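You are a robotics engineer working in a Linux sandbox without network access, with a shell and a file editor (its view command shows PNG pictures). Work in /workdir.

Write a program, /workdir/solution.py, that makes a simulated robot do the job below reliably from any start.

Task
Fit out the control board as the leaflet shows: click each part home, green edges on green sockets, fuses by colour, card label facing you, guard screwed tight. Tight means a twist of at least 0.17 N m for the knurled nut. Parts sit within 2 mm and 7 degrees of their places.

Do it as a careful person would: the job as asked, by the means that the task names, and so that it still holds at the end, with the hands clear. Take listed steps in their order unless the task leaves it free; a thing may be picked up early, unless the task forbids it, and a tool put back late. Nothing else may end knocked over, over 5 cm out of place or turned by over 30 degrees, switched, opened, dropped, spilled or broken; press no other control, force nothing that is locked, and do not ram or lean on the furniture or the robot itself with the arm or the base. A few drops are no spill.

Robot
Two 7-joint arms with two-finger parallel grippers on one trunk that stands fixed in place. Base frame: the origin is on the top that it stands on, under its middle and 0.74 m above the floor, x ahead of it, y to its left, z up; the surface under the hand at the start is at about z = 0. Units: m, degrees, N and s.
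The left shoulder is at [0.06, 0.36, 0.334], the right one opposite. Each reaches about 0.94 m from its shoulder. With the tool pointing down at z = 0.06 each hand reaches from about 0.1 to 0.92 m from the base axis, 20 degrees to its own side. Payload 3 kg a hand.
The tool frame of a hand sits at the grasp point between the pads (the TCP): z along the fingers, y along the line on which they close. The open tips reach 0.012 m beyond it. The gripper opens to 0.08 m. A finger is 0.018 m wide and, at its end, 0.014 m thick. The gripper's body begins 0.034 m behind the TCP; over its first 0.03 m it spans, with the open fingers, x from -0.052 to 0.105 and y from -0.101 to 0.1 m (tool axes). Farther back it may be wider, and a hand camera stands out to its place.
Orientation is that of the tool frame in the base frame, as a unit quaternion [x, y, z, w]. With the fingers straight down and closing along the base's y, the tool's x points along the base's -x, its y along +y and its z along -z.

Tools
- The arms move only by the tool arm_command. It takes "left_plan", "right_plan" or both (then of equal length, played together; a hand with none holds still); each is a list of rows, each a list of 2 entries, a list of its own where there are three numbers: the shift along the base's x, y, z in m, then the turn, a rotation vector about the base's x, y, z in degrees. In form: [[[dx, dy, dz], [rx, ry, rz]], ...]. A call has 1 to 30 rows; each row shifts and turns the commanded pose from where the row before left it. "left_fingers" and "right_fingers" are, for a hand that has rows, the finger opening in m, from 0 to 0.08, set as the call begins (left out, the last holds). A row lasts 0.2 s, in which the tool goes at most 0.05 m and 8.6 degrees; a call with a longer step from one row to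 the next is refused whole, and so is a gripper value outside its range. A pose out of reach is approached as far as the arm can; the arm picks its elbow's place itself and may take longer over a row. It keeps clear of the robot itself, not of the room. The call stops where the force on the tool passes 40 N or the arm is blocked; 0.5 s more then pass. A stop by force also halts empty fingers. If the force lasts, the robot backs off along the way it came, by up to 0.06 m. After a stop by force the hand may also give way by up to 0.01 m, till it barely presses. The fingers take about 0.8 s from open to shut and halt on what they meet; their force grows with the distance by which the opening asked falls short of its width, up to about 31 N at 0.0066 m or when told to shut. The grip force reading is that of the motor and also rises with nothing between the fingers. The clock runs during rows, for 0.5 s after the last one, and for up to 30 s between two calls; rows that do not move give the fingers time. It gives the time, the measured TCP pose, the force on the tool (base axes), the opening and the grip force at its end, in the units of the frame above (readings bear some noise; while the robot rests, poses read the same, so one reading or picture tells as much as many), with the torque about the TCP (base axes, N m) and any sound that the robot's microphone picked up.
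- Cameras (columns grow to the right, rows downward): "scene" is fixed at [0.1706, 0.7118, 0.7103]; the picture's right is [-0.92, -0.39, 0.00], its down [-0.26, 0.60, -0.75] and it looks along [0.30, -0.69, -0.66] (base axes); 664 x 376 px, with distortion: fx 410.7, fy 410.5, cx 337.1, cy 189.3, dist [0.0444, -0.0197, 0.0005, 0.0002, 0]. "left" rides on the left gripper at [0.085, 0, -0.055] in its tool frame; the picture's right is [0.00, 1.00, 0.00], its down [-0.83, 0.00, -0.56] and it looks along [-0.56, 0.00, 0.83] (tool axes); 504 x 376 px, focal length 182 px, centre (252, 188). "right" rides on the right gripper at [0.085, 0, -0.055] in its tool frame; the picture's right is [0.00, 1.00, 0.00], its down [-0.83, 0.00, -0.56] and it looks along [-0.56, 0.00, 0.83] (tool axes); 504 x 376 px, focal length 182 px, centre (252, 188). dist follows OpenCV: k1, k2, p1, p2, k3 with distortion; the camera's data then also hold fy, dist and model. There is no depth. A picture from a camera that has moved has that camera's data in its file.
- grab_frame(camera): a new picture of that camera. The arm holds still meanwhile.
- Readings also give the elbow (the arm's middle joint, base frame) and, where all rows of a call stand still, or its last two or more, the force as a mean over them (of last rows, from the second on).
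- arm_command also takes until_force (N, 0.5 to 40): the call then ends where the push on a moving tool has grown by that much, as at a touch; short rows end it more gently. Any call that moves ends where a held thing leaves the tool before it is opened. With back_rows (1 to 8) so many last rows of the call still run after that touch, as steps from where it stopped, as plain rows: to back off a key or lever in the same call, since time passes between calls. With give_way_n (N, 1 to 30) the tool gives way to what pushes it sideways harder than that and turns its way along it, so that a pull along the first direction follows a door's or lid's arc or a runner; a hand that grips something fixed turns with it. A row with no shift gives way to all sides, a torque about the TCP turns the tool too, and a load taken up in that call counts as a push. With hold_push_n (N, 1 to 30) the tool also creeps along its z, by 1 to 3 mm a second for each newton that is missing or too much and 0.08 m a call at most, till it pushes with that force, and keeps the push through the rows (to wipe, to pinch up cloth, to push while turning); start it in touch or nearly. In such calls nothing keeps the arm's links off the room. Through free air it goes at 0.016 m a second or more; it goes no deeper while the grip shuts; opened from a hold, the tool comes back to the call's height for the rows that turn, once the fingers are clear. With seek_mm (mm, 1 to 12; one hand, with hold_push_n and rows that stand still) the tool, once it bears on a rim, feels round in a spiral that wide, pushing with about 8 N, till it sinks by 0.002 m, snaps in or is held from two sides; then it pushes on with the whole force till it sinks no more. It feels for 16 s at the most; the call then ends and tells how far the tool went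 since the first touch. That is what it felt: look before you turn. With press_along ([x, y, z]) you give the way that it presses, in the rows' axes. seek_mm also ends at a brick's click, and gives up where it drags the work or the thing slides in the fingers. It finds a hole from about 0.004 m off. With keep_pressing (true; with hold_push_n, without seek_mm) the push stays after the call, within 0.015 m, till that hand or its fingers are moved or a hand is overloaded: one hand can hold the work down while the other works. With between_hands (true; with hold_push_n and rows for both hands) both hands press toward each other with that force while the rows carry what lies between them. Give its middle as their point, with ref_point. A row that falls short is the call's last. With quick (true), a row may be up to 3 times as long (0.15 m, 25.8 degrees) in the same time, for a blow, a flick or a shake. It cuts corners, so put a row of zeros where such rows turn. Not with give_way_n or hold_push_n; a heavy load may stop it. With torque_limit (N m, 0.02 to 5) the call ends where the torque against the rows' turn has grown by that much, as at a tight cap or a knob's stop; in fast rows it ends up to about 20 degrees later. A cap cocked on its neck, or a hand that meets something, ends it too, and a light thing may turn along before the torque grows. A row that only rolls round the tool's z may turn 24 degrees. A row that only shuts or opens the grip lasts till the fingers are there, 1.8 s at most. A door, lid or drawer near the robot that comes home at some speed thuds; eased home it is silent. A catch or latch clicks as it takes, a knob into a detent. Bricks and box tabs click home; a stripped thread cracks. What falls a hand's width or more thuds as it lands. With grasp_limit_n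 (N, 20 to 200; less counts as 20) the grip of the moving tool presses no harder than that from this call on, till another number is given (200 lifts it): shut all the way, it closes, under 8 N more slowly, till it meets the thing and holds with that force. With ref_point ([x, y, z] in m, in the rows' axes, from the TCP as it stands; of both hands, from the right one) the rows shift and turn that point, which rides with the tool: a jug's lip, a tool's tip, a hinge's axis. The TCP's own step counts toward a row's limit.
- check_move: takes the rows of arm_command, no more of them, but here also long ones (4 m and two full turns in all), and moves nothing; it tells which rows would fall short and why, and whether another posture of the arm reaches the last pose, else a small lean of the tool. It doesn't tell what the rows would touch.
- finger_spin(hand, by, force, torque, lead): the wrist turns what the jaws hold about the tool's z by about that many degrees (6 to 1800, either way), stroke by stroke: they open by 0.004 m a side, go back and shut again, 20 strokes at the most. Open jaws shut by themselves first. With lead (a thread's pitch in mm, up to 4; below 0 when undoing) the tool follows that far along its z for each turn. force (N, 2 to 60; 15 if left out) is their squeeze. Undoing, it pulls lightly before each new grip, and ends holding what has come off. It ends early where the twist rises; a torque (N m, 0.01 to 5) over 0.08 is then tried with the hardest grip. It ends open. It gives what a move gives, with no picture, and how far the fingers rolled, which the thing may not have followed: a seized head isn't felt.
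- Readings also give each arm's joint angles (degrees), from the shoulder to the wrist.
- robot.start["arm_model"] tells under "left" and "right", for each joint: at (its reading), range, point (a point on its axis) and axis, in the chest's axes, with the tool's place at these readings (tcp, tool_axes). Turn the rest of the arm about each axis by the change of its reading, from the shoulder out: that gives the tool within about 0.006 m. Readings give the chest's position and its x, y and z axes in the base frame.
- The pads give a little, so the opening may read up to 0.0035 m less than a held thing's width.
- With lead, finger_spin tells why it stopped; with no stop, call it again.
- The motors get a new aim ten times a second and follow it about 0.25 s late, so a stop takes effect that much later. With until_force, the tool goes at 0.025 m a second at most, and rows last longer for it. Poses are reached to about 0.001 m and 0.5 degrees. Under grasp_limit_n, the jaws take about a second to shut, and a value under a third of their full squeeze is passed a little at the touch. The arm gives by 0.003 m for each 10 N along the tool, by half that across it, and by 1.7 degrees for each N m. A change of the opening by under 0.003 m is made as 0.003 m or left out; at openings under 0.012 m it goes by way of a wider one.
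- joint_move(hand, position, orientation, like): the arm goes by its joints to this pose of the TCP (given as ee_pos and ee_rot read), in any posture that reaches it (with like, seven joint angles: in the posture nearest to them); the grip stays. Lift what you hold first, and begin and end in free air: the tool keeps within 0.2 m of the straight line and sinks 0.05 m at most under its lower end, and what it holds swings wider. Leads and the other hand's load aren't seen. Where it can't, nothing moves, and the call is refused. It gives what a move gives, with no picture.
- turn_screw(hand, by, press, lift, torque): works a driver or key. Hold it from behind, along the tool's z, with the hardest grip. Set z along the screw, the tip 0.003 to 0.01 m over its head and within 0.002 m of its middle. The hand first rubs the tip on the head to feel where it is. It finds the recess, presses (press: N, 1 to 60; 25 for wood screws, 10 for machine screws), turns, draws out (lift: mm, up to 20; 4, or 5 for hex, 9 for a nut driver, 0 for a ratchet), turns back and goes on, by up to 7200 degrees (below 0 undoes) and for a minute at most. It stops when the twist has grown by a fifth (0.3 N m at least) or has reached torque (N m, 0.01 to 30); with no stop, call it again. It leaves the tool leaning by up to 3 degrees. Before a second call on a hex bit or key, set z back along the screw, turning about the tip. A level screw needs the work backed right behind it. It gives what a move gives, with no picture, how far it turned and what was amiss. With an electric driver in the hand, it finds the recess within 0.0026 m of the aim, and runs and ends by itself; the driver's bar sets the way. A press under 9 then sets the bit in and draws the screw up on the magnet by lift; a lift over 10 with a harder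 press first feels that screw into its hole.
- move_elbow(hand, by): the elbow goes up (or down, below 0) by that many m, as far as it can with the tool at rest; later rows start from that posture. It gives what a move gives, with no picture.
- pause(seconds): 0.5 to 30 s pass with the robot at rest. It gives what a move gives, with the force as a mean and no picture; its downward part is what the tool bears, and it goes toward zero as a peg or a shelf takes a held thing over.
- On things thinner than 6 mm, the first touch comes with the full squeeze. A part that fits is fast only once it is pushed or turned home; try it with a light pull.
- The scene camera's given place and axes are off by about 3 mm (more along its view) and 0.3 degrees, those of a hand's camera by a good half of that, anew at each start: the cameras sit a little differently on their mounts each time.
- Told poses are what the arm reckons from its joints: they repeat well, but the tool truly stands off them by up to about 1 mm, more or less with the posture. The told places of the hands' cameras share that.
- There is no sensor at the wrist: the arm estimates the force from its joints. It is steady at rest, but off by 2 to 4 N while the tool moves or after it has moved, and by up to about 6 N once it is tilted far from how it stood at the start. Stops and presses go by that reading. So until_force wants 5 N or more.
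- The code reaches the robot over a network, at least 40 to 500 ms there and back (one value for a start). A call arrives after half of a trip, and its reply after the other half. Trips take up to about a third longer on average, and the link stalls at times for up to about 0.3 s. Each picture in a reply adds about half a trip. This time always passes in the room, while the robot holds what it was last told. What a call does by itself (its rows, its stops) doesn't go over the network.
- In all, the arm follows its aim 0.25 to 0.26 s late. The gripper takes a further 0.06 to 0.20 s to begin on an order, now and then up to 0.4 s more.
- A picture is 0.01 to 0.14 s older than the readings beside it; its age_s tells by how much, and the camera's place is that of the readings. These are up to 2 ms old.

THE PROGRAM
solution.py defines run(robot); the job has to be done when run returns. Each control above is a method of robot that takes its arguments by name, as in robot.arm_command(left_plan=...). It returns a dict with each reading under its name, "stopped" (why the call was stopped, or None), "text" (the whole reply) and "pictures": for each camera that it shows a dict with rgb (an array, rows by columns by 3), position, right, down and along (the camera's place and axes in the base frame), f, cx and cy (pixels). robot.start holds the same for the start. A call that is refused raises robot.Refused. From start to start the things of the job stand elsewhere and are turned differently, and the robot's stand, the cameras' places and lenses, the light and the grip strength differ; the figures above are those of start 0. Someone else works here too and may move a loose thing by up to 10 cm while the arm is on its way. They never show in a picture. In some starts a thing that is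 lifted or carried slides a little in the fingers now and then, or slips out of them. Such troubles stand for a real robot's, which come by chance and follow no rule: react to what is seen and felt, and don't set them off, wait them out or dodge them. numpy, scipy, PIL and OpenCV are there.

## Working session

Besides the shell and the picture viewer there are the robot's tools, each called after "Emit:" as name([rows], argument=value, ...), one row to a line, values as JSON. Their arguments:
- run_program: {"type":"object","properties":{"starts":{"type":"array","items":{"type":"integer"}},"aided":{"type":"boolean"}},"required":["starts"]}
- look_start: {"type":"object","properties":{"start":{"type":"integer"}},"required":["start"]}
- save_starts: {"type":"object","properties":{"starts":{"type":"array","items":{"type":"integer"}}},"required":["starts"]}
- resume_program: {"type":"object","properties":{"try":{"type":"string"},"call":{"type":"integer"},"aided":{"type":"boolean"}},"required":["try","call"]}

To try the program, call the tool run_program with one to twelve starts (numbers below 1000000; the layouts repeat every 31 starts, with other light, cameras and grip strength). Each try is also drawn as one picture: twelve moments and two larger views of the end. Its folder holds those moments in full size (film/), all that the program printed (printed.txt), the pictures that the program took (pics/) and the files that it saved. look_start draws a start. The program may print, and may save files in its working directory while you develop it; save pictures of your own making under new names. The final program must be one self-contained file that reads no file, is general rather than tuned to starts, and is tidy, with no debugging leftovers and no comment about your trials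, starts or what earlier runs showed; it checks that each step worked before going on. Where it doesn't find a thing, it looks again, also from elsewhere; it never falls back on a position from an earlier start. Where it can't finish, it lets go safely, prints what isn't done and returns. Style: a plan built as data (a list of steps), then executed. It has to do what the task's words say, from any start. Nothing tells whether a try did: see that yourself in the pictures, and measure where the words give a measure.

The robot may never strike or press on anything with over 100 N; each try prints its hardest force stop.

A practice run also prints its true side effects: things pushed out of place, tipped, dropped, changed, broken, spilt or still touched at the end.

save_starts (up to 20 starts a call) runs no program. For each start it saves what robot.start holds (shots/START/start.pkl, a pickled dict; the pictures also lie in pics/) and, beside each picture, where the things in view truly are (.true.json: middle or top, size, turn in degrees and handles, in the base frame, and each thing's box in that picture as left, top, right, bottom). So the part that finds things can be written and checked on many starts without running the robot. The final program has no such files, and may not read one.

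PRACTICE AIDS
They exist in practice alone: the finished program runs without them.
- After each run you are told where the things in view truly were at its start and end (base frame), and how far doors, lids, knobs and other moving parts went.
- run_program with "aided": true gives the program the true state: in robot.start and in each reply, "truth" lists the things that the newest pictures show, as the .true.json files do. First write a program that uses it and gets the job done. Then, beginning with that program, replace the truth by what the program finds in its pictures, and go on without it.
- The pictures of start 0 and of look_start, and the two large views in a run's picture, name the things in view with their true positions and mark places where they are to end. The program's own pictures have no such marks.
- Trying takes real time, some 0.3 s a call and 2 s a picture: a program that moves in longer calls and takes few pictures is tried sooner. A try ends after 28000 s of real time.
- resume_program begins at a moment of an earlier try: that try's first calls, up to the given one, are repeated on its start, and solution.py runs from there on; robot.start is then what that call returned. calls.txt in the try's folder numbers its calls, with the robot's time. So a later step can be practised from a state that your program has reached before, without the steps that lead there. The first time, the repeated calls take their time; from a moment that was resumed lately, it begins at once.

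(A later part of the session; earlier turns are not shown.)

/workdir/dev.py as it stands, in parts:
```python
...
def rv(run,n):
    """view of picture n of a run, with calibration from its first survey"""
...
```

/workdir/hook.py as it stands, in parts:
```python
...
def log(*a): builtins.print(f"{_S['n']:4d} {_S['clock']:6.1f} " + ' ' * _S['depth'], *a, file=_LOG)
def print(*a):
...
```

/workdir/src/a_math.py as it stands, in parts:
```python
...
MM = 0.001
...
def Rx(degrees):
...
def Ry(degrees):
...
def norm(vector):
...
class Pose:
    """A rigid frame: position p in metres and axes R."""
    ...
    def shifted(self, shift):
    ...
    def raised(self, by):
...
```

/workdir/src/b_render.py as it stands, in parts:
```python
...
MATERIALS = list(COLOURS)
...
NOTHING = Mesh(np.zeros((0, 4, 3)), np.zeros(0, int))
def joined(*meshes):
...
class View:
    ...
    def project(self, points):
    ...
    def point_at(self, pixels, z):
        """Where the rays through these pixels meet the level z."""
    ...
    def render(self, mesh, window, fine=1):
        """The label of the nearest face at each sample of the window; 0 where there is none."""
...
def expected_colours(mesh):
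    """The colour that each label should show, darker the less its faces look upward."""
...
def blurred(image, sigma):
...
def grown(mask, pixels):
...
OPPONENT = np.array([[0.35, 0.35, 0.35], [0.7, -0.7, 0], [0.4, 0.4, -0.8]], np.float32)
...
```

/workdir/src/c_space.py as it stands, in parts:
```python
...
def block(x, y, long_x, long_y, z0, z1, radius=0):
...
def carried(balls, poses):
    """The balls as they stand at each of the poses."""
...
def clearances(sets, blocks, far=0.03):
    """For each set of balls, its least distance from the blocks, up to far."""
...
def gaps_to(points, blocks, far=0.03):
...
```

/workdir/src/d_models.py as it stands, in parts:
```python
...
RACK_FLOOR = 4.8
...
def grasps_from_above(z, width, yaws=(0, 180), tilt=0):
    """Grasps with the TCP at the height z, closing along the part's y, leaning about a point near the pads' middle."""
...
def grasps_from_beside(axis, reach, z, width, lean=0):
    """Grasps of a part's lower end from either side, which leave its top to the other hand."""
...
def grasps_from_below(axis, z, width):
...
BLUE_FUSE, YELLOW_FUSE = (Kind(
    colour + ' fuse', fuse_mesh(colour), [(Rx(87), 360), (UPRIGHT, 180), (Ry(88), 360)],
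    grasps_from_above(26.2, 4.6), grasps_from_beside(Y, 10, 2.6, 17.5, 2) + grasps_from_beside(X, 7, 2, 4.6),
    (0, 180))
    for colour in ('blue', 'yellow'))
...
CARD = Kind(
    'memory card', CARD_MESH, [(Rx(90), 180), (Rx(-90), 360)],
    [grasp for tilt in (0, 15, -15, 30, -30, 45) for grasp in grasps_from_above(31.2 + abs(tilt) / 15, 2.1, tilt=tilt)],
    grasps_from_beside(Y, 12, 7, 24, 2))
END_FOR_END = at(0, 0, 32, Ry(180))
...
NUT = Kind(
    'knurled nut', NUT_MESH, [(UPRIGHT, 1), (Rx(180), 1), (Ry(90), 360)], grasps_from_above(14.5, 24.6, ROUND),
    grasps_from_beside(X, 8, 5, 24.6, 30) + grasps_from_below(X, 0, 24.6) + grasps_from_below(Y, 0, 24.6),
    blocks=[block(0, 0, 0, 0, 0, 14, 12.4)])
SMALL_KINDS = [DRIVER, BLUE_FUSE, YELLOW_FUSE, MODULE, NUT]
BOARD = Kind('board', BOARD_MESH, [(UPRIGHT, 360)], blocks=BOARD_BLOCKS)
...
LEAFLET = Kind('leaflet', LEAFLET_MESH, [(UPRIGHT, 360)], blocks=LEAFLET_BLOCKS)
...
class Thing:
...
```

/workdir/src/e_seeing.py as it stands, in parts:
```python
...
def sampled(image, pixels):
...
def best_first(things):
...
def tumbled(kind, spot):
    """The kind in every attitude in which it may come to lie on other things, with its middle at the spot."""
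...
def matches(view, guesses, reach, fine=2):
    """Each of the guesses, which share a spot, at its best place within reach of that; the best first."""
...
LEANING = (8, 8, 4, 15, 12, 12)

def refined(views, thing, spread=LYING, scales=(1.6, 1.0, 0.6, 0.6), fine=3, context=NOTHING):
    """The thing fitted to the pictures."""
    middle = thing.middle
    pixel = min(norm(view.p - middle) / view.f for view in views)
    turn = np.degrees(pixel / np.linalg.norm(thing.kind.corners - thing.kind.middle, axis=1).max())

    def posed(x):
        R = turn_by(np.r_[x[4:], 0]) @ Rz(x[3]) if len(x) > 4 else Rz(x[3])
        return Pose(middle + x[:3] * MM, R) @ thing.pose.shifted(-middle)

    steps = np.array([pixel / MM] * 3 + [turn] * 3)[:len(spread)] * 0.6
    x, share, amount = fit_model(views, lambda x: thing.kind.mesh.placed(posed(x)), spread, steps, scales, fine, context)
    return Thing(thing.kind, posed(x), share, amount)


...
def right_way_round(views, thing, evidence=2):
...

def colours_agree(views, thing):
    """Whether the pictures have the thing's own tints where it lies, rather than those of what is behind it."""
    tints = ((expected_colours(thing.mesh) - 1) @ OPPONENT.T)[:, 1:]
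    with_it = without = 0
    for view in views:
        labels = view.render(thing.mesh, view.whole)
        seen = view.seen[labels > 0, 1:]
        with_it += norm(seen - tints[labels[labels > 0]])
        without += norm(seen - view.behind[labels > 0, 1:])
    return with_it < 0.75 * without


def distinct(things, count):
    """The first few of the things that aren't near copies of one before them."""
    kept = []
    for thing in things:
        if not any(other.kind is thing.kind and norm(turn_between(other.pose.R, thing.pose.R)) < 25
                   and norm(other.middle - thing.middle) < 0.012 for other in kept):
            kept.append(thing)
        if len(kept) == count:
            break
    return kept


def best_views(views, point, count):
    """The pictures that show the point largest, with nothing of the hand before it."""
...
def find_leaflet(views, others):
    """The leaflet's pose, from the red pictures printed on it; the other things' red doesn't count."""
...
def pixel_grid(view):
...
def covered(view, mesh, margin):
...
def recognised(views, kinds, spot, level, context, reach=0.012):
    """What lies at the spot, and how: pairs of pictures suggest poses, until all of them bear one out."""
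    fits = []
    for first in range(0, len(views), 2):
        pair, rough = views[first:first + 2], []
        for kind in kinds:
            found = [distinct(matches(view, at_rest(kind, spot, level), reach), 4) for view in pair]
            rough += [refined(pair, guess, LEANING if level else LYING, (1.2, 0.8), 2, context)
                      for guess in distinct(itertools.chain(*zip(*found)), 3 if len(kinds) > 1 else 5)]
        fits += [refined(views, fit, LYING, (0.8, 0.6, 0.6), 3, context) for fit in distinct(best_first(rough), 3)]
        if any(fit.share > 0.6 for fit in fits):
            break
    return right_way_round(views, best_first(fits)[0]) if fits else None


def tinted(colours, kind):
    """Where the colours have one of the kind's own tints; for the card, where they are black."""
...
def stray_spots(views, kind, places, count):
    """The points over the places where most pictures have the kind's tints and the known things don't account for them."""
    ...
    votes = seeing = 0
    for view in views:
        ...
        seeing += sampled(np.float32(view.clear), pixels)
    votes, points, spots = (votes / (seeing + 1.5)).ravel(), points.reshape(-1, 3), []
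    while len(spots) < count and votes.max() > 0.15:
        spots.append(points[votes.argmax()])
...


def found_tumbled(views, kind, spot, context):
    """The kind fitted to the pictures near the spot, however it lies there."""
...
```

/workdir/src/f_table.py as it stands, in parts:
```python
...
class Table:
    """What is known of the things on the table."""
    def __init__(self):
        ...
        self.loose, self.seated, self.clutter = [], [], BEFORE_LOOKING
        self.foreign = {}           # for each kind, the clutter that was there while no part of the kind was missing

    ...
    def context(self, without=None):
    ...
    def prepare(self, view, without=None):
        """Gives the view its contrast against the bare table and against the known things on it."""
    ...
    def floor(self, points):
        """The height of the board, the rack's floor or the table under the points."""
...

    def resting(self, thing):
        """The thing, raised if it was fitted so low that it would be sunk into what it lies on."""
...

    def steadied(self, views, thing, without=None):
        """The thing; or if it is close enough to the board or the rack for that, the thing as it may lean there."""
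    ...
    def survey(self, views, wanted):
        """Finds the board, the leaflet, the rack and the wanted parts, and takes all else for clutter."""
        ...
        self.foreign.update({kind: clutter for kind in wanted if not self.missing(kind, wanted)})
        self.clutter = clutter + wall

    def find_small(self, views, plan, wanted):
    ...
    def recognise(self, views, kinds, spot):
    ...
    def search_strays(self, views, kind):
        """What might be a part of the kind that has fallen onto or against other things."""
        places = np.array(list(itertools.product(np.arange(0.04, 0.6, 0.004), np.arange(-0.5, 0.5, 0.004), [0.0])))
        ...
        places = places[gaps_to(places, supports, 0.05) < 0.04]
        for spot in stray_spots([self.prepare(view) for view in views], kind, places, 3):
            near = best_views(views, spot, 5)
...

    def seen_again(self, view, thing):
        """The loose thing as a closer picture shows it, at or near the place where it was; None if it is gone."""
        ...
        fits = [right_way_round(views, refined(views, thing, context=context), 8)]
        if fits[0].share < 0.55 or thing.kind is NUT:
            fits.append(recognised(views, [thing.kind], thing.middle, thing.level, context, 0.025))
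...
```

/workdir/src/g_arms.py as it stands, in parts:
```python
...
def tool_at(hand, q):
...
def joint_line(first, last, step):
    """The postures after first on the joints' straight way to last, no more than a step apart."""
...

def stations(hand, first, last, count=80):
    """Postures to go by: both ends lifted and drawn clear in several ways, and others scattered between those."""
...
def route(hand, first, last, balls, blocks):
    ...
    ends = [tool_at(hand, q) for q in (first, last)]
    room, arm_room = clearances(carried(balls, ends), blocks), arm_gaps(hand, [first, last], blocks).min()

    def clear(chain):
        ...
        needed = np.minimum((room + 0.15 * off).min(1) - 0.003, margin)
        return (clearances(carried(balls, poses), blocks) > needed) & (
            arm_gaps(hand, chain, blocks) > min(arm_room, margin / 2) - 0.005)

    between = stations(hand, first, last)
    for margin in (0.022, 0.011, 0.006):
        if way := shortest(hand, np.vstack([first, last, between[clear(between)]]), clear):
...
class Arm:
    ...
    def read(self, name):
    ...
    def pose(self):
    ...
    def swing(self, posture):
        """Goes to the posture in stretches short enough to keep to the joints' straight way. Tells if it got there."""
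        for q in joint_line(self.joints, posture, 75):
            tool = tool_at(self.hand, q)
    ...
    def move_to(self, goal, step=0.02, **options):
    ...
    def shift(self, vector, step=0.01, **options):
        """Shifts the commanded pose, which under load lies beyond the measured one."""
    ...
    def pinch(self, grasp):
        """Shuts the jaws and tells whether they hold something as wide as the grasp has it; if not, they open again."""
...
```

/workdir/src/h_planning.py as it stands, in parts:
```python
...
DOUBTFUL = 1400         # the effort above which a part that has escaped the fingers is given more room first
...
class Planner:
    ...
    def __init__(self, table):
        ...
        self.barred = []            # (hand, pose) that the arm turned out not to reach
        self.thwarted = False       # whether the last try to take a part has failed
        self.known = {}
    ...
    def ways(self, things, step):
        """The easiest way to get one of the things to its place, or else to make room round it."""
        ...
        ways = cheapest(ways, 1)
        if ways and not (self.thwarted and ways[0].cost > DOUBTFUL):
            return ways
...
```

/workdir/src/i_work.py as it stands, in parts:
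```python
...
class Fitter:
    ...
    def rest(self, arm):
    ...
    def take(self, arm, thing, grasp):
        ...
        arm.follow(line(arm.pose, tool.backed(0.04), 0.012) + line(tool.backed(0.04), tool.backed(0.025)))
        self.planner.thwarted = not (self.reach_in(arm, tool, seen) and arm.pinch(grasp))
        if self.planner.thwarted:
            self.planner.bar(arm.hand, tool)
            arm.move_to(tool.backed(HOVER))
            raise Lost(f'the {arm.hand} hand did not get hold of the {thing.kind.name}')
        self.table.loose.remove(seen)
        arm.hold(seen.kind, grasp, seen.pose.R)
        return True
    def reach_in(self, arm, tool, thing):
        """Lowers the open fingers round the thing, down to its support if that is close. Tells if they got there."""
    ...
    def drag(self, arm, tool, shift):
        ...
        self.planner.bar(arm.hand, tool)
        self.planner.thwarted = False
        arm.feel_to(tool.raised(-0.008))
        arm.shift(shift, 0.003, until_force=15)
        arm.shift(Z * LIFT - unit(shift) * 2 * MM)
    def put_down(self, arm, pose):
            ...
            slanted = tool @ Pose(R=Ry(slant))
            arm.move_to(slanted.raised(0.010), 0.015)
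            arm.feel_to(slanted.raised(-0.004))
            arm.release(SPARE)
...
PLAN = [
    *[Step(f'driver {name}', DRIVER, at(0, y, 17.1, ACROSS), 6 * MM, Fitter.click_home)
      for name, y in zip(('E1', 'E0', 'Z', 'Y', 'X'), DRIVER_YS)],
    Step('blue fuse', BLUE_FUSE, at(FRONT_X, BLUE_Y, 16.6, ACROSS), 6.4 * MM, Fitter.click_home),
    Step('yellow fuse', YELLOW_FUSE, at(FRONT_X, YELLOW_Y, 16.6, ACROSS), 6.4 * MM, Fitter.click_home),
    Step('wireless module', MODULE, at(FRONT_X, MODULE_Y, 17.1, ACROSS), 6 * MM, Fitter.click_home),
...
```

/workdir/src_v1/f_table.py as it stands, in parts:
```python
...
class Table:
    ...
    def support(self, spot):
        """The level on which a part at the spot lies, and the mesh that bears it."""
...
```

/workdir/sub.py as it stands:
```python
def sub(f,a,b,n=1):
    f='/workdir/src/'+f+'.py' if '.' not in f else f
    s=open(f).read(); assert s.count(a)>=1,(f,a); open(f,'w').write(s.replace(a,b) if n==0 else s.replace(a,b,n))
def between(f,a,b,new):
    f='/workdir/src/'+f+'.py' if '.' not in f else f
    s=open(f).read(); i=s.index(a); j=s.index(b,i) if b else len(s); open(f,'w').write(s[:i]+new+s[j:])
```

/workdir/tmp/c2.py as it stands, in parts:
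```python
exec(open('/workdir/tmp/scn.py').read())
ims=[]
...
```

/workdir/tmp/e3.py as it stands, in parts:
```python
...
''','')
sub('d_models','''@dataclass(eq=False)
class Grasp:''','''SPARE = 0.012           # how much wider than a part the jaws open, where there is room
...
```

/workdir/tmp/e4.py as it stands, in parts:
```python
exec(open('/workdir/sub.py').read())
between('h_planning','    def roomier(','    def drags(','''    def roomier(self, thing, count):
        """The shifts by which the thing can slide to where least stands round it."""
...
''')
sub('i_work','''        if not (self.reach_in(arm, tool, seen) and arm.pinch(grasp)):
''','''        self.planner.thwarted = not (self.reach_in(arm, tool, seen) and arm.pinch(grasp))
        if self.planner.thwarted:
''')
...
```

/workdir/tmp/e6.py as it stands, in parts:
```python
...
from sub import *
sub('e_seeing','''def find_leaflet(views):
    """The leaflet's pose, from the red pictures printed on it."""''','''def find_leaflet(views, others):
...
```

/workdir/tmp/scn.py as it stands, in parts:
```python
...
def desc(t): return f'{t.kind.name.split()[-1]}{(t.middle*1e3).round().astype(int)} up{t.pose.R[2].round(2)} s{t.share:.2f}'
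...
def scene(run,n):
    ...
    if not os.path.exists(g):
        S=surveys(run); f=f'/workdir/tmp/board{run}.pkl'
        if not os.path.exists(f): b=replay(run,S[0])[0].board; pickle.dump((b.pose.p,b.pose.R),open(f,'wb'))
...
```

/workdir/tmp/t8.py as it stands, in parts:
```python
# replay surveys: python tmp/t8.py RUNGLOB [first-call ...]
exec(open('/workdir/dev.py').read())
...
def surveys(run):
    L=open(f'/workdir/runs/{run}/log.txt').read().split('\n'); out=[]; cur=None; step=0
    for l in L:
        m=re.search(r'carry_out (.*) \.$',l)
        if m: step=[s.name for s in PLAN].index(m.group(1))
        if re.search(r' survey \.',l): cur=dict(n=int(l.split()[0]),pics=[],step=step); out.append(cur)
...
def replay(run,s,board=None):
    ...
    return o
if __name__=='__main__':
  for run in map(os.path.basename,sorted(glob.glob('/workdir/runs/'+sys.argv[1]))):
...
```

```bash
cd /workdir && cat > tmp/e5.py <<'E'
exec(open('/workdir/sub.py').read())
sub('g_arms','''def stations(''','''def stretches(hand, first, last):
    """The postures after first on the joints' straight way to last, so close that the tool's way bulges but little."""
    middle = (first + last) / 2
    a, m, b = (tool_at(hand, q).p for q in (first, middle, last))
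    if abs(last - first).max() < 75 and norm(m - (a + b) / 2) < 0.1 and m[2] > min(a[2], b[2]) - 0.02:
        return [last]
    return stretches(hand, first, middle) + stretches(hand, middle, last)


def stations(''')
sub('g_arms','for q in joint_line(self.joints, posture, 75):','for q in stretches(self.hand, self.joints, posture):')
sub('g_arms','clearances(carried(balls, ends), blocks), arm_gaps','clearances(carried(balls, ends), blocks, 0.05), arm_gaps')
sub('g_arms','(clearances(carried(balls, poses), blocks) > needed)','(clearances(carried(balls, poses), blocks, 0.05) > needed)')
sub('g_arms','for margin in (0.022, 0.011, 0.006):','for margin in (0.044, 0.022, 0.011, 0.006):')
sub('g_arms','min(arm_room, margin / 2) - 0.005','min(arm_room, margin / 2, 0.011) - 0.005')
sub('d_models',"[(Rx(87), 360), (UPRIGHT, 180), (Ry(88), 360)],\n    grasps_from_above(26.2, 4.6), grasps_from_beside(Y, 10, 2.6, 17.5, 2) + grasps_from_beside(X, 7, 2, 4.6),\n    (0, 180))",
 "[(Rx(87), 360), (UPRIGHT, 180), (Rx(180), 180), (Ry(88), 360)],\n    grasps_from_above(26.2, 4.6),\n    grasps_from_beside(Y, 10, 2.6, 17.5, 2) + grasps_from_beside(X, 7, 2, 4.6) + grasps_from_below(X, -0.5, 17.5), (0, 180))")
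sub('d_models',"[(Rx(90), 180), (Rx(-90), 360)],","[(Rx(90), 180)] + [(R, 360) for R in (Rx(-90), UPRIGHT, Rx(180), Ry(90), Ry(-90))],")
sub('d_models',"    grasps_from_beside(Y, 12, 7, 24, 2))","    grasps_from_beside(Y, 12, 7, 24, 2) + grasps_from_beside(X, 9, 4, 2.1) + grasps_from_below(Y, 0, 2.1))")
between('e_seeing','def colours_agree','def distinct','''def colours_agree(views, thing):
    """Whether the pictures have the thing's own tints, or the card's black, rather than those of what is behind it."""
    colours = (expected_colours(thing.mesh) - 1) @ OPPONENT.T
    channels = np.s_[..., 0 if thing.kind is CARD else 1:]
    with_it = without = 0
    for view in views:
        labels = view.render(thing.mesh, view.whole)
        own = labels // 6 == MATERIALS.index('black') if thing.kind is CARD else labels > 0
        with_it += norm((view.seen - colours[labels])[own][channels])
        without += norm((view.seen - view.behind)[own][channels])
    return with_it < 0.75 * without


''')
between('f_table','''        """What might be a part of the kind that has fallen''','''        for spot in stray_spots''','''        """What might be a part of the kind that has fallen, however and on whatever it has come to rest."""
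        places = np.array(list(itertools.product(np.arange(0.02, 0.62, 0.004), np.arange(-0.55, 0.55, 0.004), [0.0])))
        places = places[gaps_to(places, self.foreign.get(kind, [])) > 0.01]
''')
sub('f_table','if fits[0].share < 0.55 or thing.kind is NUT:','if fits[0].share < (0.55 if thing.level < 0.01 else 0.3) or thing.kind is NUT:')
sub('i_work',"arm.shift(shift, 0.003, until_force=15)","arm.shift(shift, 0.002, hold_push_n=6, press_along=[0, 0, -1], give_way_n=15)")
sub('i_work','''            arm.move_to(slanted.raised(0.010), 0.015)
''','''            arm.move_to(slanted.raised(0.025), 0.015)
''')
sub('i_work','''        self.planner.thwarted = not (self.reach_in(arm, tool, seen) and arm.pinch(grasp))
        if self.planner.thwarted:
''','''        if not (self.reach_in(arm, tool, seen) and arm.pinch(grasp)):
            self.planner.misses += 1
''')
sub('i_work','''        self.table.loose.remove(seen)
''','''        self.planner.misses = 0
        self.table.loose.remove(seen)
''')
sub('i_work','self.planner.thwarted = False','self.planner.misses = 0')
sub('h_planning','self.thwarted = False       # whether the last try to take a part has failed','self.misses = 0             # how many tries in a row to take a part have failed')
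sub('h_planning','if ways and not (self.thwarted and ways[0].cost > DOUBTFUL):','if ways and self.misses < (1 if ways[0].cost > DOUBTFUL else 3):')
E
./py tmp/e5.py; cat > tmp/c6.py <<'E'
# stray search regression: run:call:kindname
exec(open('/workdir/tmp/scn.py').read())
def prepared(run,n):
    S=surveys(run); f=f'/workdir/tmp/board{run}.pkl'; old=Table.find_small; Table.find_small=lambda s,v,p,w: setattr(s,'plan',p)
    if not os.path.exists(f): b=replay(run,S[0])[0].board; pickle.dump((b.pose.p,b.pose.R),open(f,'wb'))
    s=min(S,key=lambda s:abs(s['n']-n)); V=[rv(run,n) for n in s['pics']]; tb=Table(); tb.board=Thing(BOARD,Pose(*pk(f)))
    first=[st.name for st in PLAN].index(re.search(r'carry_out (.*) \.\n',open(f'/workdir/runs/{run}/log.txt').read()).group(1))
    tb.seated=[Thing(st.kind,tb.board.pose@st.seat) for st in PLAN[first:s['step']]]
    tb.foreign={k:[block(400,700,1000,500,0,100),block(400,-750,1000,500,0,100)] for k in SMALL_KINDS+[CARD]}
    tb.survey(V,[st.kind for st in PLAN[s['step']:]]); Table.find_small=old; return tb,V,PLAN[s['step']]
if __name__=='__main__':
  for a in sys.argv[1:]:
    run,n=a.split(':'); run=run.replace('_','_start'); t0=time.time(); tb,V,step=prepared(run,int(n)); kind=step.kind
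    T={tuple(t['centre']):t for v in V for t in v.truth or [] if t['name'].split()[-1]==kind.name.split()[-1] and not any(norm(x.middle-t['centre'])<0.005 for x in tb.seated)}
    print(a,kind.name,[(c,t['yaw'],t['tilt']) for c,t in T.items()],'t%.0f'%(time.time()-t0))
    ca=colours_agree; ss=stray_spots
    def colours_agree(v,t,ca=ca):
        r=ca(v,t); c=t.pose@t.kind.corners; print('     ',desc(t),'a%.1f'%t.amount,r,'sunk %.1f'%((tb.floor(c)-c[:,2]).max()*1e3),'t%.0f'%(time.time()-t0),flush=True); return r
    def stray_spots(*a,ss=ss):
        r=ss(*a); print('   spots',[(p*1e3).round() for p in r]); return r
    list(tb.search_strays(V,kind)); colours_agree=ca; stray_spots=ss
E
(./py tmp/c6.py 040_263:190 040_250:473 040_252:311 040_257:276 > tmp/o1.txt 2>&1 &); timeout 570 ./py tmp/c6.py 040_254:477 040_272:232 040_275:384 039_260:55; cat tmp/o1.txt
```

```text
040_254:477 memory card [((0.236, 0.134, 0.012), -101.0, 90)] t32
040_263:190 yellow fuse [((0.27, 0.006, 0.024), -99.0, 180)] t15
Traceback (most recent call last):
  File "/workdir/tmp/c6.py", line 21, in <module>
    list(tb.search_strays(V,kind)); colours_agree=ca; stray_spots=ss
    ~~~~^^^^^^^^^^^^^^^^^^^^^^^^^^
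  File "/workdir/src/f_table.py", line 156, in search_strays
    for spot in stray_spots([self.prepare(view) for view in views], kind, places, 3):
                ~~~~~~~~~~~^^^^^^^^^^^^^^^^^^^^^^^^^^^^^^^^^^^^^^^^^^^^^^^^^^^^^^^^^
  File "/workdir/tmp/c6.py", line 20, in stray_spots
    r=ss(*a); print('   spots',[(p*1e3).round() for p in r]); return r
  File "/workdir/src/e_seeing.py", line 307, in stray_spots
    votes += np.sqrt(sampled(blurred(np.float32(new), 0.2 * size * view.f / view.p[2]), pixels))
                     ~~~~~~~^^^^^^^^^^^^^^^^^^^^^^^^^^^^^^^^^^^^^^^^^^^^^^^^^^^^^^^^^^^^^^^^^^^
  File "/workdir/src/e_seeing.py", line 48, in sampled
    return cv2.remap(image, pixels[..., 0], pixels[..., 1], cv2.INTER_LINEAR)
           ~~~~~~~~~^^^^^^^^^^^^^^^^^^^^^^^^^^^^^^^^^^^^^^^^^^^^^^^^^^^^^^^^^
cv2.error: OpenCV(4.12.0) /io/opencv/modules/imgproc/src/imgwarp.cpp:1713: error: (-215:Assertion failed) dst.cols < SHRT_MAX && dst.rows < SHRT_MAX && src.cols < SHRT_MAX && src.rows < SHRT_MAX in function 'remap'
Traceback (most recent call last):
  File "/workdir/tmp/c6.py", line 21, in <module>
    list(tb.search_strays(V,kind)); colours_agree=ca; stray_spots=ss
    ~~~~^^^^^^^^^^^^^^^^^^^^^^^^^^
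  File "/workdir/src/f_table.py", line 156, in search_strays
    for spot in stray_spots([self.prepare(view) for view in views], kind, places, 3):
                ~~~~~~~~~~~^^^^^^^^^^^^^^^^^^^^^^^^^^^^^^^^^^^^^^^^^^^^^^^^^^^^^^^^^
  File "/workdir/tmp/c6.py", line 20, in stray_spots
    r=ss(*a); print('   spots',[(p*1e3).round() for p in r]); return r
  File "/workdir/src/e_seeing.py", line 307, in stray_spots
    votes += np.sqrt(sampled(blurred(np.float32(new), 0.2 * size * view.f / view.p[2]), pixels))
                     ~~~~~~~^^^^^^^^^^^^^^^^^^^^^^^^^^^^^^^^^^^^^^^^^^^^^^^^^^^^^^^^^^^^^^^^^^^
  File "/workdir/src/e_seeing.py", line 48, in sampled
    return cv2.remap(image, pixels[..., 0], pixels[..., 1], cv2.INTER_LINEAR)
           ~~~~~~~~~^^^^^^^^^^^^^^^^^^^^^^^^^^^^^^^^^^^^^^^^^^^^^^^^^^^^^^^^^
cv2.error: OpenCV(4.12.0) /io/opencv/modules/imgproc/src/imgwarp.cpp:1713: error: (-215:Assertion failed) dst.cols < SHRT_MAX && dst.rows < SHRT_MAX && src.cols < SHRT_MAX && src.rows < SHRT_MAX in function 'remap'
```

```bash
cd /workdir && sed -i 's/np.arange(0.02, 0.62, 0.004), np.arange(-0.55, 0.55, 0.004)/np.arange(0.02, 0.62, 0.005), np.arange(-0.55, 0.55, 0.005)/' src/f_table.py; (./py tmp/c6.py 040_263:190 040_250:473 040_252:311 040_257:276 > tmp/o1.txt 2>&1 &); timeout 570 ./py tmp/c6.py 040_254:477 040_272:232 040_275:384 039_260:55; cat tmp/o1.txt
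```

```text
040_254:477 memory card [((0.236, 0.134, 0.012), -101.0, 90)] t14
   spots [array([55.,  0.,  4.]), array([ 45., -25.,   4.]), array([560., -10.,  60.])]
040_272:232 memory card [((0.298, -0.067, 0.024), -87.0, 57)] t32
   spots [array([55.,  0.,  4.]), array([300., -70.,  20.]), array([540., 165.,  28.])]
      card[305 -67  17] up[-0.    0.8  -0.61] s0.55 a27.5 False sunk 8.0 t48
      card[295 -68  16] up[-0.07  1.    0.07] s0.26 a19.4 True sunk 1.3 t48
040_275:384 memory card [((0.449, 0.075, 0.016), -25.0, 0)] t32
   spots [array([55.,  0.,  4.]), array([450.,  70.,  12.]), array([ 45., -25.,   4.])]
      card[448  75  17] up[ 0.01 -0.01  1.  ] s0.85 a30.2 True sunk -1.2 t42
      card[449  75  17] up[0. 0. 1.] s0.82 a15.4 True sunk -0.6 t42
039_260:55 stepper driver [((0.163, 0.255, 0.008), 3.0, 105), ((0.356, 0.04, 0.026), -106.0, 0), ((0.397, 0.113, 0.008), 17.0, 105), ((0.374, 0.406, 0.008), -32.0, 105), ((0.183, 0.4, 0.008), 12.0, 105)] t14
   spots [array([195.,  65.,   8.]), array([370., -55.,   8.]), array([ 305., -165.,    4.])]
      driver[198  66   7] up[ 0.07  0.11 -0.99] s0.28 a25.5 False sunk 6.0 t37
      driver[199  69  12] up[ 0. -0. -1.] s0.29 a22.5 False sunk 0.3 t37
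      driver[374 -56   7] up[-0.03 -0.09 -1.  ] s0.28 a17.6 False sunk 5.6 t58
      driver[372 -51  12] up[ 0.  0. -1.] s0.24 a12.1 False sunk 0.0 t58
      driver[ 304 -161   -2] up[ 0.99  0.07 -0.09] s0.57 a28.1 False sunk 10.2 t79
      driver[ 304 -161    7] up[ 0.97  0.   -0.26] s0.37 a11.7 False sunk 0.4 t79
040_263:190 yellow fuse [((0.27, 0.006, 0.024), -99.0, 180)] t14
   spots [array([ 305., -290.,    8.]), array([290., 425.,   8.]), array([305., 420.,  20.])]
      fuse[ 305 -291   13] up[0.12 0.99 0.02] s0.19 a17.0 True sunk -9.4 t26
      fuse[ 305 -292    3] up[0.   1.   0.05] s0.13 a10.3 False sunk -0.3 t26
      fuse[287 429   6] up[-0.21  0.87  0.44] s0.27 a9.7 True sunk -0.0 t35
      fuse[283 433  10] up[0. 0. 1.] s0.29 a7.1 True sunk 0.2 t35
      fuse[313 425  17] up[ 0.67  0.74 -0.05] s0.28 a11.6 True sunk -7.8 t45
      fuse[313 412  10] up[0. 0. 1.] s0.40 a9.8 True sunk 0.1 t45
040_250:473 memory card [((0.289, -0.132, 0.016), 89.0, 180)] t32
   spots [array([55.,  0.,  4.]), array([ 45., -25.,   4.]), array([595., 280.,  20.])]
040_252:311 memory card [((0.146, -0.142, 0.012), -100.0, 90)] t32
   spots [array([55.,  0.,  4.]), array([ 145., -140.,   12.]), array([ 45., -25.,   4.])]
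      card[ 146 -141   12] up[ 1.   -0.03 -0.01] s0.87 a56.4 True sunk 0.5 t43
      card[ 145 -141   12] up[-1.  0.  0.] s0.89 a38.8 True sunk 0.3 t43
040_257:276 memory card [((0.225, -0.003, 0.001), 7.0, 90)] t31
   spots [array([55.,  0.,  4.]), array([ 45., -25.,   4.]), array([225., -15.,   4.])]
      card[227  -2   2] up[ 0.   -1.    0.03] s0.50 a107.5 False sunk -0.2 t43
      card[227  -2   1] up[ 0. -1.  0.] s0.57 a102.2 False sunk -0.2 t43
```

```bash
cd /workdir && cat > tmp/e6.py <<'E'
exec(open('/workdir/sub.py').read())
old=open('/workdir/src_bak_039/e_seeing.py').read()
between('e_seeing','def colours_agree','def distinct',old[old.index('def colours_agree'):old.index('def distinct')])
between('e_seeing','def stray_spots','''    votes, points, spots =''','''def changed(view, earlier):
    """Where the view differs from an earlier one from the same place, and from what is known to be there."""
    pixels, kernel = earlier.project(view.point_at(pixel_grid(view), 0.01)), np.ones((2, 2), np.uint8)
    before = sampled(earlier.seen, pixels + 0.5)
    change = view.seen - view.seen.clip(cv2.erode(before, kernel), cv2.dilate(before, kernel))
    return (np.linalg.norm([change, view.odd], axis=3).min(0) > 0.17) & (sampled(np.float32(earlier.clear), pixels) > 0.99)


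def stray_spots(pairs, kind, parts, count):
    """The points where most pairs of views show something new; in front of the known parts, only in the kind's tints."""
    places = np.array(list(itertools.product(np.arange(0.0, 0.66, 0.005), np.arange(-0.58, 0.6, 0.005), [0.0])))
    points, size = places[:, None] + np.arange(0.004, 0.08, 0.004)[:, None] * Z, np.ptp(kind.corners, axis=0).max()
    votes, seeing = np.zeros((2, *points.shape[:2]))
    for view, earlier in pairs:
        own = tinted(view.seen, kind) & ~grown(tinted(view.behind, kind), 2)
        new = changed(view, earlier) & view.clear & (own | ~covered(view, parts, 3))
        pixels = view.project(points)
        votes += np.sqrt(sampled(blurred(np.float32(new), 0.2 * size * view.f / view.p[2]), pixels))
        seeing += sampled(np.float32(view.clear), pixels)
''')
sub('e_seeing','votes.max() > 0.15','votes.max() > 0.12')
sub('e_seeing','''fine=3, context=NOTHING):
    """The thing fitted to the pictures."""''','''fine=3, context=NOTHING, sunk=lambda points: 0):
    """The thing fitted to the pictures. sunk tells by how much its corners would have to rise to lie on their support."""''')
sub('e_seeing','''        return Pose(middle + x[:3] * MM, R) @ thing.pose.shifted(-middle)
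''','''        pose = Pose(middle + x[:3] * MM, R) @ thing.pose.shifted(-middle)
        return pose.raised(sunk(pose @ thing.kind.corners))
''')
between('e_seeing','def found_tumbled','    return right_way_round(views, best_first(fits)[0]) if fits else None\n\n\ndef card_in_rack','''def found_tumbled(views, kind, spot, context, sunk):
    """The kind fitted to the pictures near the spot, however it lies there."""
    reach = np.ptp(kind.corners, axis=0).max() / 3
    found = [distinct(matches(view, tumbled(kind, spot), reach), 5) for view in views[:3]]
    rough = [refined(views[:3], guess, LEANING, (2.0, 1.4, 1.0, 0.8), 2, context, sunk)
             for guess in distinct(itertools.chain(*zip(*found)), 10)]
    fits = [refined(views, fit, LEANING, (1.2, 0.8, 0.6, 0.6), 3, context, sunk) for fit in distinct(best_first(rough), 3)]
''')
between('f_table','    def resting(self','    def steadied(','''    def sunk(self, corners):
        """How far a thing with these corners is sunk into what it lies on. From beside, it may reach under the board."""
        floors = np.minimum(self.floor(corners), self.floor(corners.mean(0)) + RACK_FLOOR * MM)
        return (floors - corners[:, 2]).max(initial=0)

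    def resting(self, thing):
        return replace(thing, pose=thing.pose.raised(self.sunk(thing.pose @ thing.kind.corners)))

''')
between('f_table','''        places = np.array(list(itertools.product(np.arange(0.02''','''    def seen_again''','''        pairs = [(self.prepare(view), first) for view in views for first in self.first_views if norm(view.p - first.p) < 0.01]
        for spot in stray_spots(pairs, kind, joined(*[thing.mesh for thing in self.loose + self.seated]), 3):
            near = best_views(views, spot, 5)
            fits = [found_tumbled(near, kind, spot, self.context(), self.sunk), self.recognise(views, [kind], spot)]
            yield from (fit for fit in fits if fit and (fit.share > 0.5 or colours_agree(near, fit)))

''')
sub('f_table','''        self.foreign = {} ''','''        self.first_views = []
        self.foreign = {} ''')
sub('f_table','''        self.clutter = clutter + wall
''','''        self.clutter, self.first_views = clutter + wall, self.first_views or views
''')
sub('tmp/c6.py','''    tb.survey(V,''','''    V0=[rv(run,n) for n in S[0]['pics']]; tb.leaflet=Thing(LEAFLET,find_leaflet(V0,tb.board.mesh)); tb.first_views=[tb.prepare(v) for v in V0]
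    tb.survey(V,''')
sub('tmp/c6.py','''    list(tb.search_strays(V,kind));''','''    for t in tb.search_strays(V,kind): print('   =>',desc(t),flush=True)
    pass;''')
sub('tmp/c6.py',"r=ca(v,t); c=t.pose@t.kind.corners; print(","r=ca(v,t); c=t.pose@t.kind.corners; r or print(")
sub('tmp/t8.py','''    tb.survey(V,''','''    if board: V0=[rv(run,n) for n in surveys(run)[0]['pics']]; tb.leaflet=Thing(LEAFLET,find_leaflet(V0,board.mesh)); tb.first_views=[tb.prepare(v) for v in V0]
    tb.survey(V,''')
E
./py tmp/e6.py; (./py tmp/c6.py 040_263:190 040_250:473 040_252:311 040_257:276 039_251:400 039_256:230 > tmp/o1.txt 2>&1 &); timeout 570 ./py tmp/c6.py 040_254:477 040_272:232 040_275:384 039_260:55 039_249:310 039_254:602; cat tmp/o1.txt
```

```text
040_254:477 memory card [((0.236, 0.134, 0.012), -101.0, 90)] t15
   spots [array([240., 135.,   8.]), array([135.,  15.,  24.]), array([235., 110.,  16.])]
   => card[237 134  13] up[ 1.   -0.    0.02] s0.74
   => card[237 134  13] up[1. 0. 0.] s0.85
      card[135  17  21] up[-0.34 -0.72 -0.6 ] s0.19 a25.0 False sunk -1.6 t40
      card[140  28   2] up[ 0.02 -0.99  0.1 ] s0.12 a14.5 False sunk 5.4 t40
      card[240 131  16] up[-0.83  0.45  0.32] s0.16 a9.5 False sunk -0.6 t51
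      card[241 127  15] up[-0.01 -0.   -1.  ] s0.20 a7.0 False sunk 1.6 t51
040_272:232 memory card [((0.298, -0.067, 0.024), -87.0, 57)] t15
   spots [array([300., -70.,  20.]), array([305., -45.,  32.]), array([295., -95.,   4.])]
   => card[296 -68  21] up[-0.17  0.98  0.07] s0.20
   => card[295 -68  16] up[-0.07  1.    0.07] s0.26
   => card[302 -58  27] up[ 0.8   0.58 -0.14] s0.14
      card[301 -48  13] up[ 0.02 -1.   -0.02] s0.10 a3.2 False sunk 2.9 t47
      card[301 -83  28] up[-0.34  0.79 -0.51] s0.16 a5.8 False sunk -0.1 t60
      card[307 -83  23] up[ 0.98 -0.14 -0.11] s0.17 a3.3 False sunk 5.2 t60
040_275:384 memory card [((0.449, 0.075, 0.016), -25.0, 0)] t16
   spots [array([450.,  80.,  12.]), array([440., 105.,  40.]), array([455.,  55.,   4.])]
   => card[448  75  18] up[ 0.01 -0.02  1.  ] s0.85
   => card[449  75  17] up[0. 0. 1.] s0.82
   => card[447  91  35] up[ 0.58  0.8  -0.14] s0.57
      card[441  92  16] up[0. 0. 1.] s0.31 a1.9 False sunk -0.0 t36
      card[450  74  19] up[ 0.22  0.13 -0.97] s0.45 a10.9 False sunk -0.4 t46
      card[450  71  12] up[-1. -0.  0.] s0.41 a6.7 False sunk -0.1 t46
039_260:55 stepper driver [((0.163, 0.255, 0.008), 3.0, 105), ((0.356, 0.04, 0.026), -106.0, 0), ((0.397, 0.113, 0.008), 17.0, 105), ((0.374, 0.406, 0.008), -32.0, 105), ((0.183, 0.4, 0.008), 12.0, 105)] t16
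   spots [array([355.,  40.,  32.]), array([355.,  60.,  12.]), array([365.,  20.,  40.])]
   => driver[356  40  28] up[-0. -0.  1.] s0.64
   => driver[356  39  27] up[ 0.01 -0.02  1.  ] s0.66
      driver[355  47  28] up[ 0.49  0.87 -0.  ] s0.28 a23.1 False sunk -0.4 t78
      driver[353  47  23] up[ 0.98  0.02 -0.18] s0.27 a19.5 False sunk -0.6 t78
      driver[357  30  40] up[0.93 0.37 0.07] s0.13 a7.9 False sunk -13.9 t107
   => driver[356  32  22] up[ 0.98 -0.03 -0.21] s0.27
039_249:310 stepper driver [] t17
   spots [array([185., 210.,   4.]), array([435., 220.,   4.]), array([200., 200.,  28.])]
   => driver[185 208  14] up[ 0.01 -0.   -1.  ] s0.86
   => driver[185 208  13] up[ 0.  0. -1.] s0.85
   => driver[434 222  11] up[ 0.03 -0.95 -0.3 ] s0.76
   => driver[434 222  11] up[ 0.   -0.97 -0.26] s0.83
   => driver[188 208  23] up[ 0.32 -0.2  -0.93] s0.54
   => driver[186 208  13] up[ 0.  0. -1.] s0.84
039_254:602 memory card [((0.296, 0.142, 0.024), -79.0, 56)] t16
   spots [array([300., 145.,  20.]), array([135.,  15.,  24.]), array([295., 120.,  12.])]
   => card[297 143  25] up[-0.02  0.8   0.59] s0.63
   => card[294 141  15] up[-0.03  1.    0.04] s0.12
      card[140  18  28] up[ 0.08 -0.51  0.85] s0.26 a29.7 False sunk -7.7 t52
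      card[140  19  16] up[-0.97  0.21 -0.09] s0.21 a22.2 False sunk 2.5 t52
   => card[299 135  31] up[-0.02  0.12  0.99] s0.11
   => card[302 130  30] up[-0.02 -0.04  1.  ] s0.22
040_263:190 yellow fuse [((0.27, 0.006, 0.024), -99.0, 180)] t16
   spots [array([270.,   5.,  20.]), array([275.,  20.,  20.]), array([275., -10.,  32.])]
   => fuse[270   6  24] up[-0.01  0.01 -1.  ] s0.52
   => fuse[270   6  25] up[ 0.05  0.01 -1.  ] s0.52
      fuse[270  10  24] up[-0.99 -0.12 -0.01] s0.30 a9.7 False sunk 0.0 t41
   => fuse[270   6  25] up[ 0.01 -0.01 -1.  ] s0.52
      fuse[271  -1  35] up[ 0.12 -0.02 -0.99] s0.37 a13.7 False sunk -9.4 t53
   => fuse[271   5  24] up[-0. -0. -1.] s0.65
040_250:473 memory card [((0.289, -0.132, 0.016), 89.0, 180)] t16
   spots [array([ 290., -135.,    8.]), array([ 275., -320.,   28.]), array([460., 265.,  12.])]
   => card[ 289 -131   16] up[-0.03 -0.01 -1.  ] s0.80
   => card[ 289 -130   15] up[ 0.  0. -1.] s0.76
      card[ 276 -329   29] up[0.46 0.02 0.89] s0.44 a12.0 False sunk -4.7 t40
      card[ 277 -318   13] up[-1.    0.04 -0.05] s0.41 a13.3 False sunk 4.6 t40
      card[457 270  14] up[-0.01 -0.52  0.86] s0.37 a13.2 False sunk 0.0 t50
      card[467 257  12] up[1. 0. 0.] s0.36 a6.6 False sunk 0.1 t50
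040_252:311 memory card [((0.146, -0.142, 0.012), -100.0, 90)] t15
   spots [array([ 145., -140.,    8.]), array([  80., -150.,   24.]), array([ 160., -160.,   32.])]
   => card[ 146 -141   12] up[ 1.   -0.02 -0.01] s0.88
   => card[ 145 -141   12] up[-1.  0.  0.] s0.89
      card[  76 -153   21] up[-0.01  0.52 -0.85] s0.39 a21.7 False sunk -2.0 t39
      card[  79 -153   12] up[-1.    0.02 -0.  ] s0.28 a22.5 False sunk 5.0 t39
   => card[ 146 -142   14] up[-1.   -0.01  0.02] s0.78
      card[ 147 -143   15] up[0. 0. 1.] s0.27 a10.1 False sunk 0.6 t50
040_257:276 memory card [((0.225, -0.003, 0.001), 7.0, 90)] t16
   spots [array([225.,  -5.,   4.]), array([ 225., -190.,   24.]), array([230.,  20.,  24.])]
   => card[227  -2   2] up[ 0.   -1.    0.04] s0.50
   => card[227  -2   1] up[ 0. -1.  0.] s0.57
      card[ 227 -189   22] up[ 0.19 -0.42 -0.89] s0.32 a41.1 False sunk -0.1 t42
      card[ 222 -186   26] up[-0.04 -0.02  1.  ] s0.42 a39.5 False sunk -5.0 t42
      card[223  15  23] up[ 0.08 -1.    0.06] s0.26 a23.1 False sunk -19.6 t55
      card[223  13  16] up[0. 0. 1.] s0.23 a14.6 False sunk -0.3 t55
039_251:400 stepper driver [((0.32, 0.089, 0.024), 172.0, 121)] t17
   spots [array([320.,  90.,  24.]), array([320.,  70.,  24.]), array([325., 110.,  20.])]
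   => driver[320  89  25] up[ 0.84  0.   -0.54] s0.69
   => driver[320  89  24] up[ 0.85  0.   -0.52] s0.71
      driver[314  80  28] up[ 0.1  -0.6  -0.79] s0.25 a20.9 False sunk 0.0 t88
   => driver[320  89  24] up[ 0.85 -0.01 -0.53] s0.71
      driver[319  96  26] up[ 0.88  0.39 -0.27] s0.34 a29.5 False sunk -0.7 t117
      driver[319  93  22] up[ 0.94  0.13 -0.31] s0.36 a22.8 False sunk 1.2 t117
039_256:230 stepper driver [((0.166, 0.26, 0.008), 109.0, 105), ((0.336, 0.113, 0.026), -90.0, 0)] t17
   spots [array([335., 115.,  28.]), array([335.,  95.,  52.]), array([335., 135.,  44.])]
   => driver[336 114  27] up[-0.02 -0.01  1.  ] s0.58
   => driver[336 114  27] up[ 0.02 -0.01  1.  ] s0.60
      driver[336 103  50] up[ 0.28  0.96 -0.05] s0.06 a5.6 False sunk -23.9 t85
      driver[338 107  25] up[ 0.1   0.98 -0.2 ] s0.24 a14.3 False sunk 0.5 t85
```

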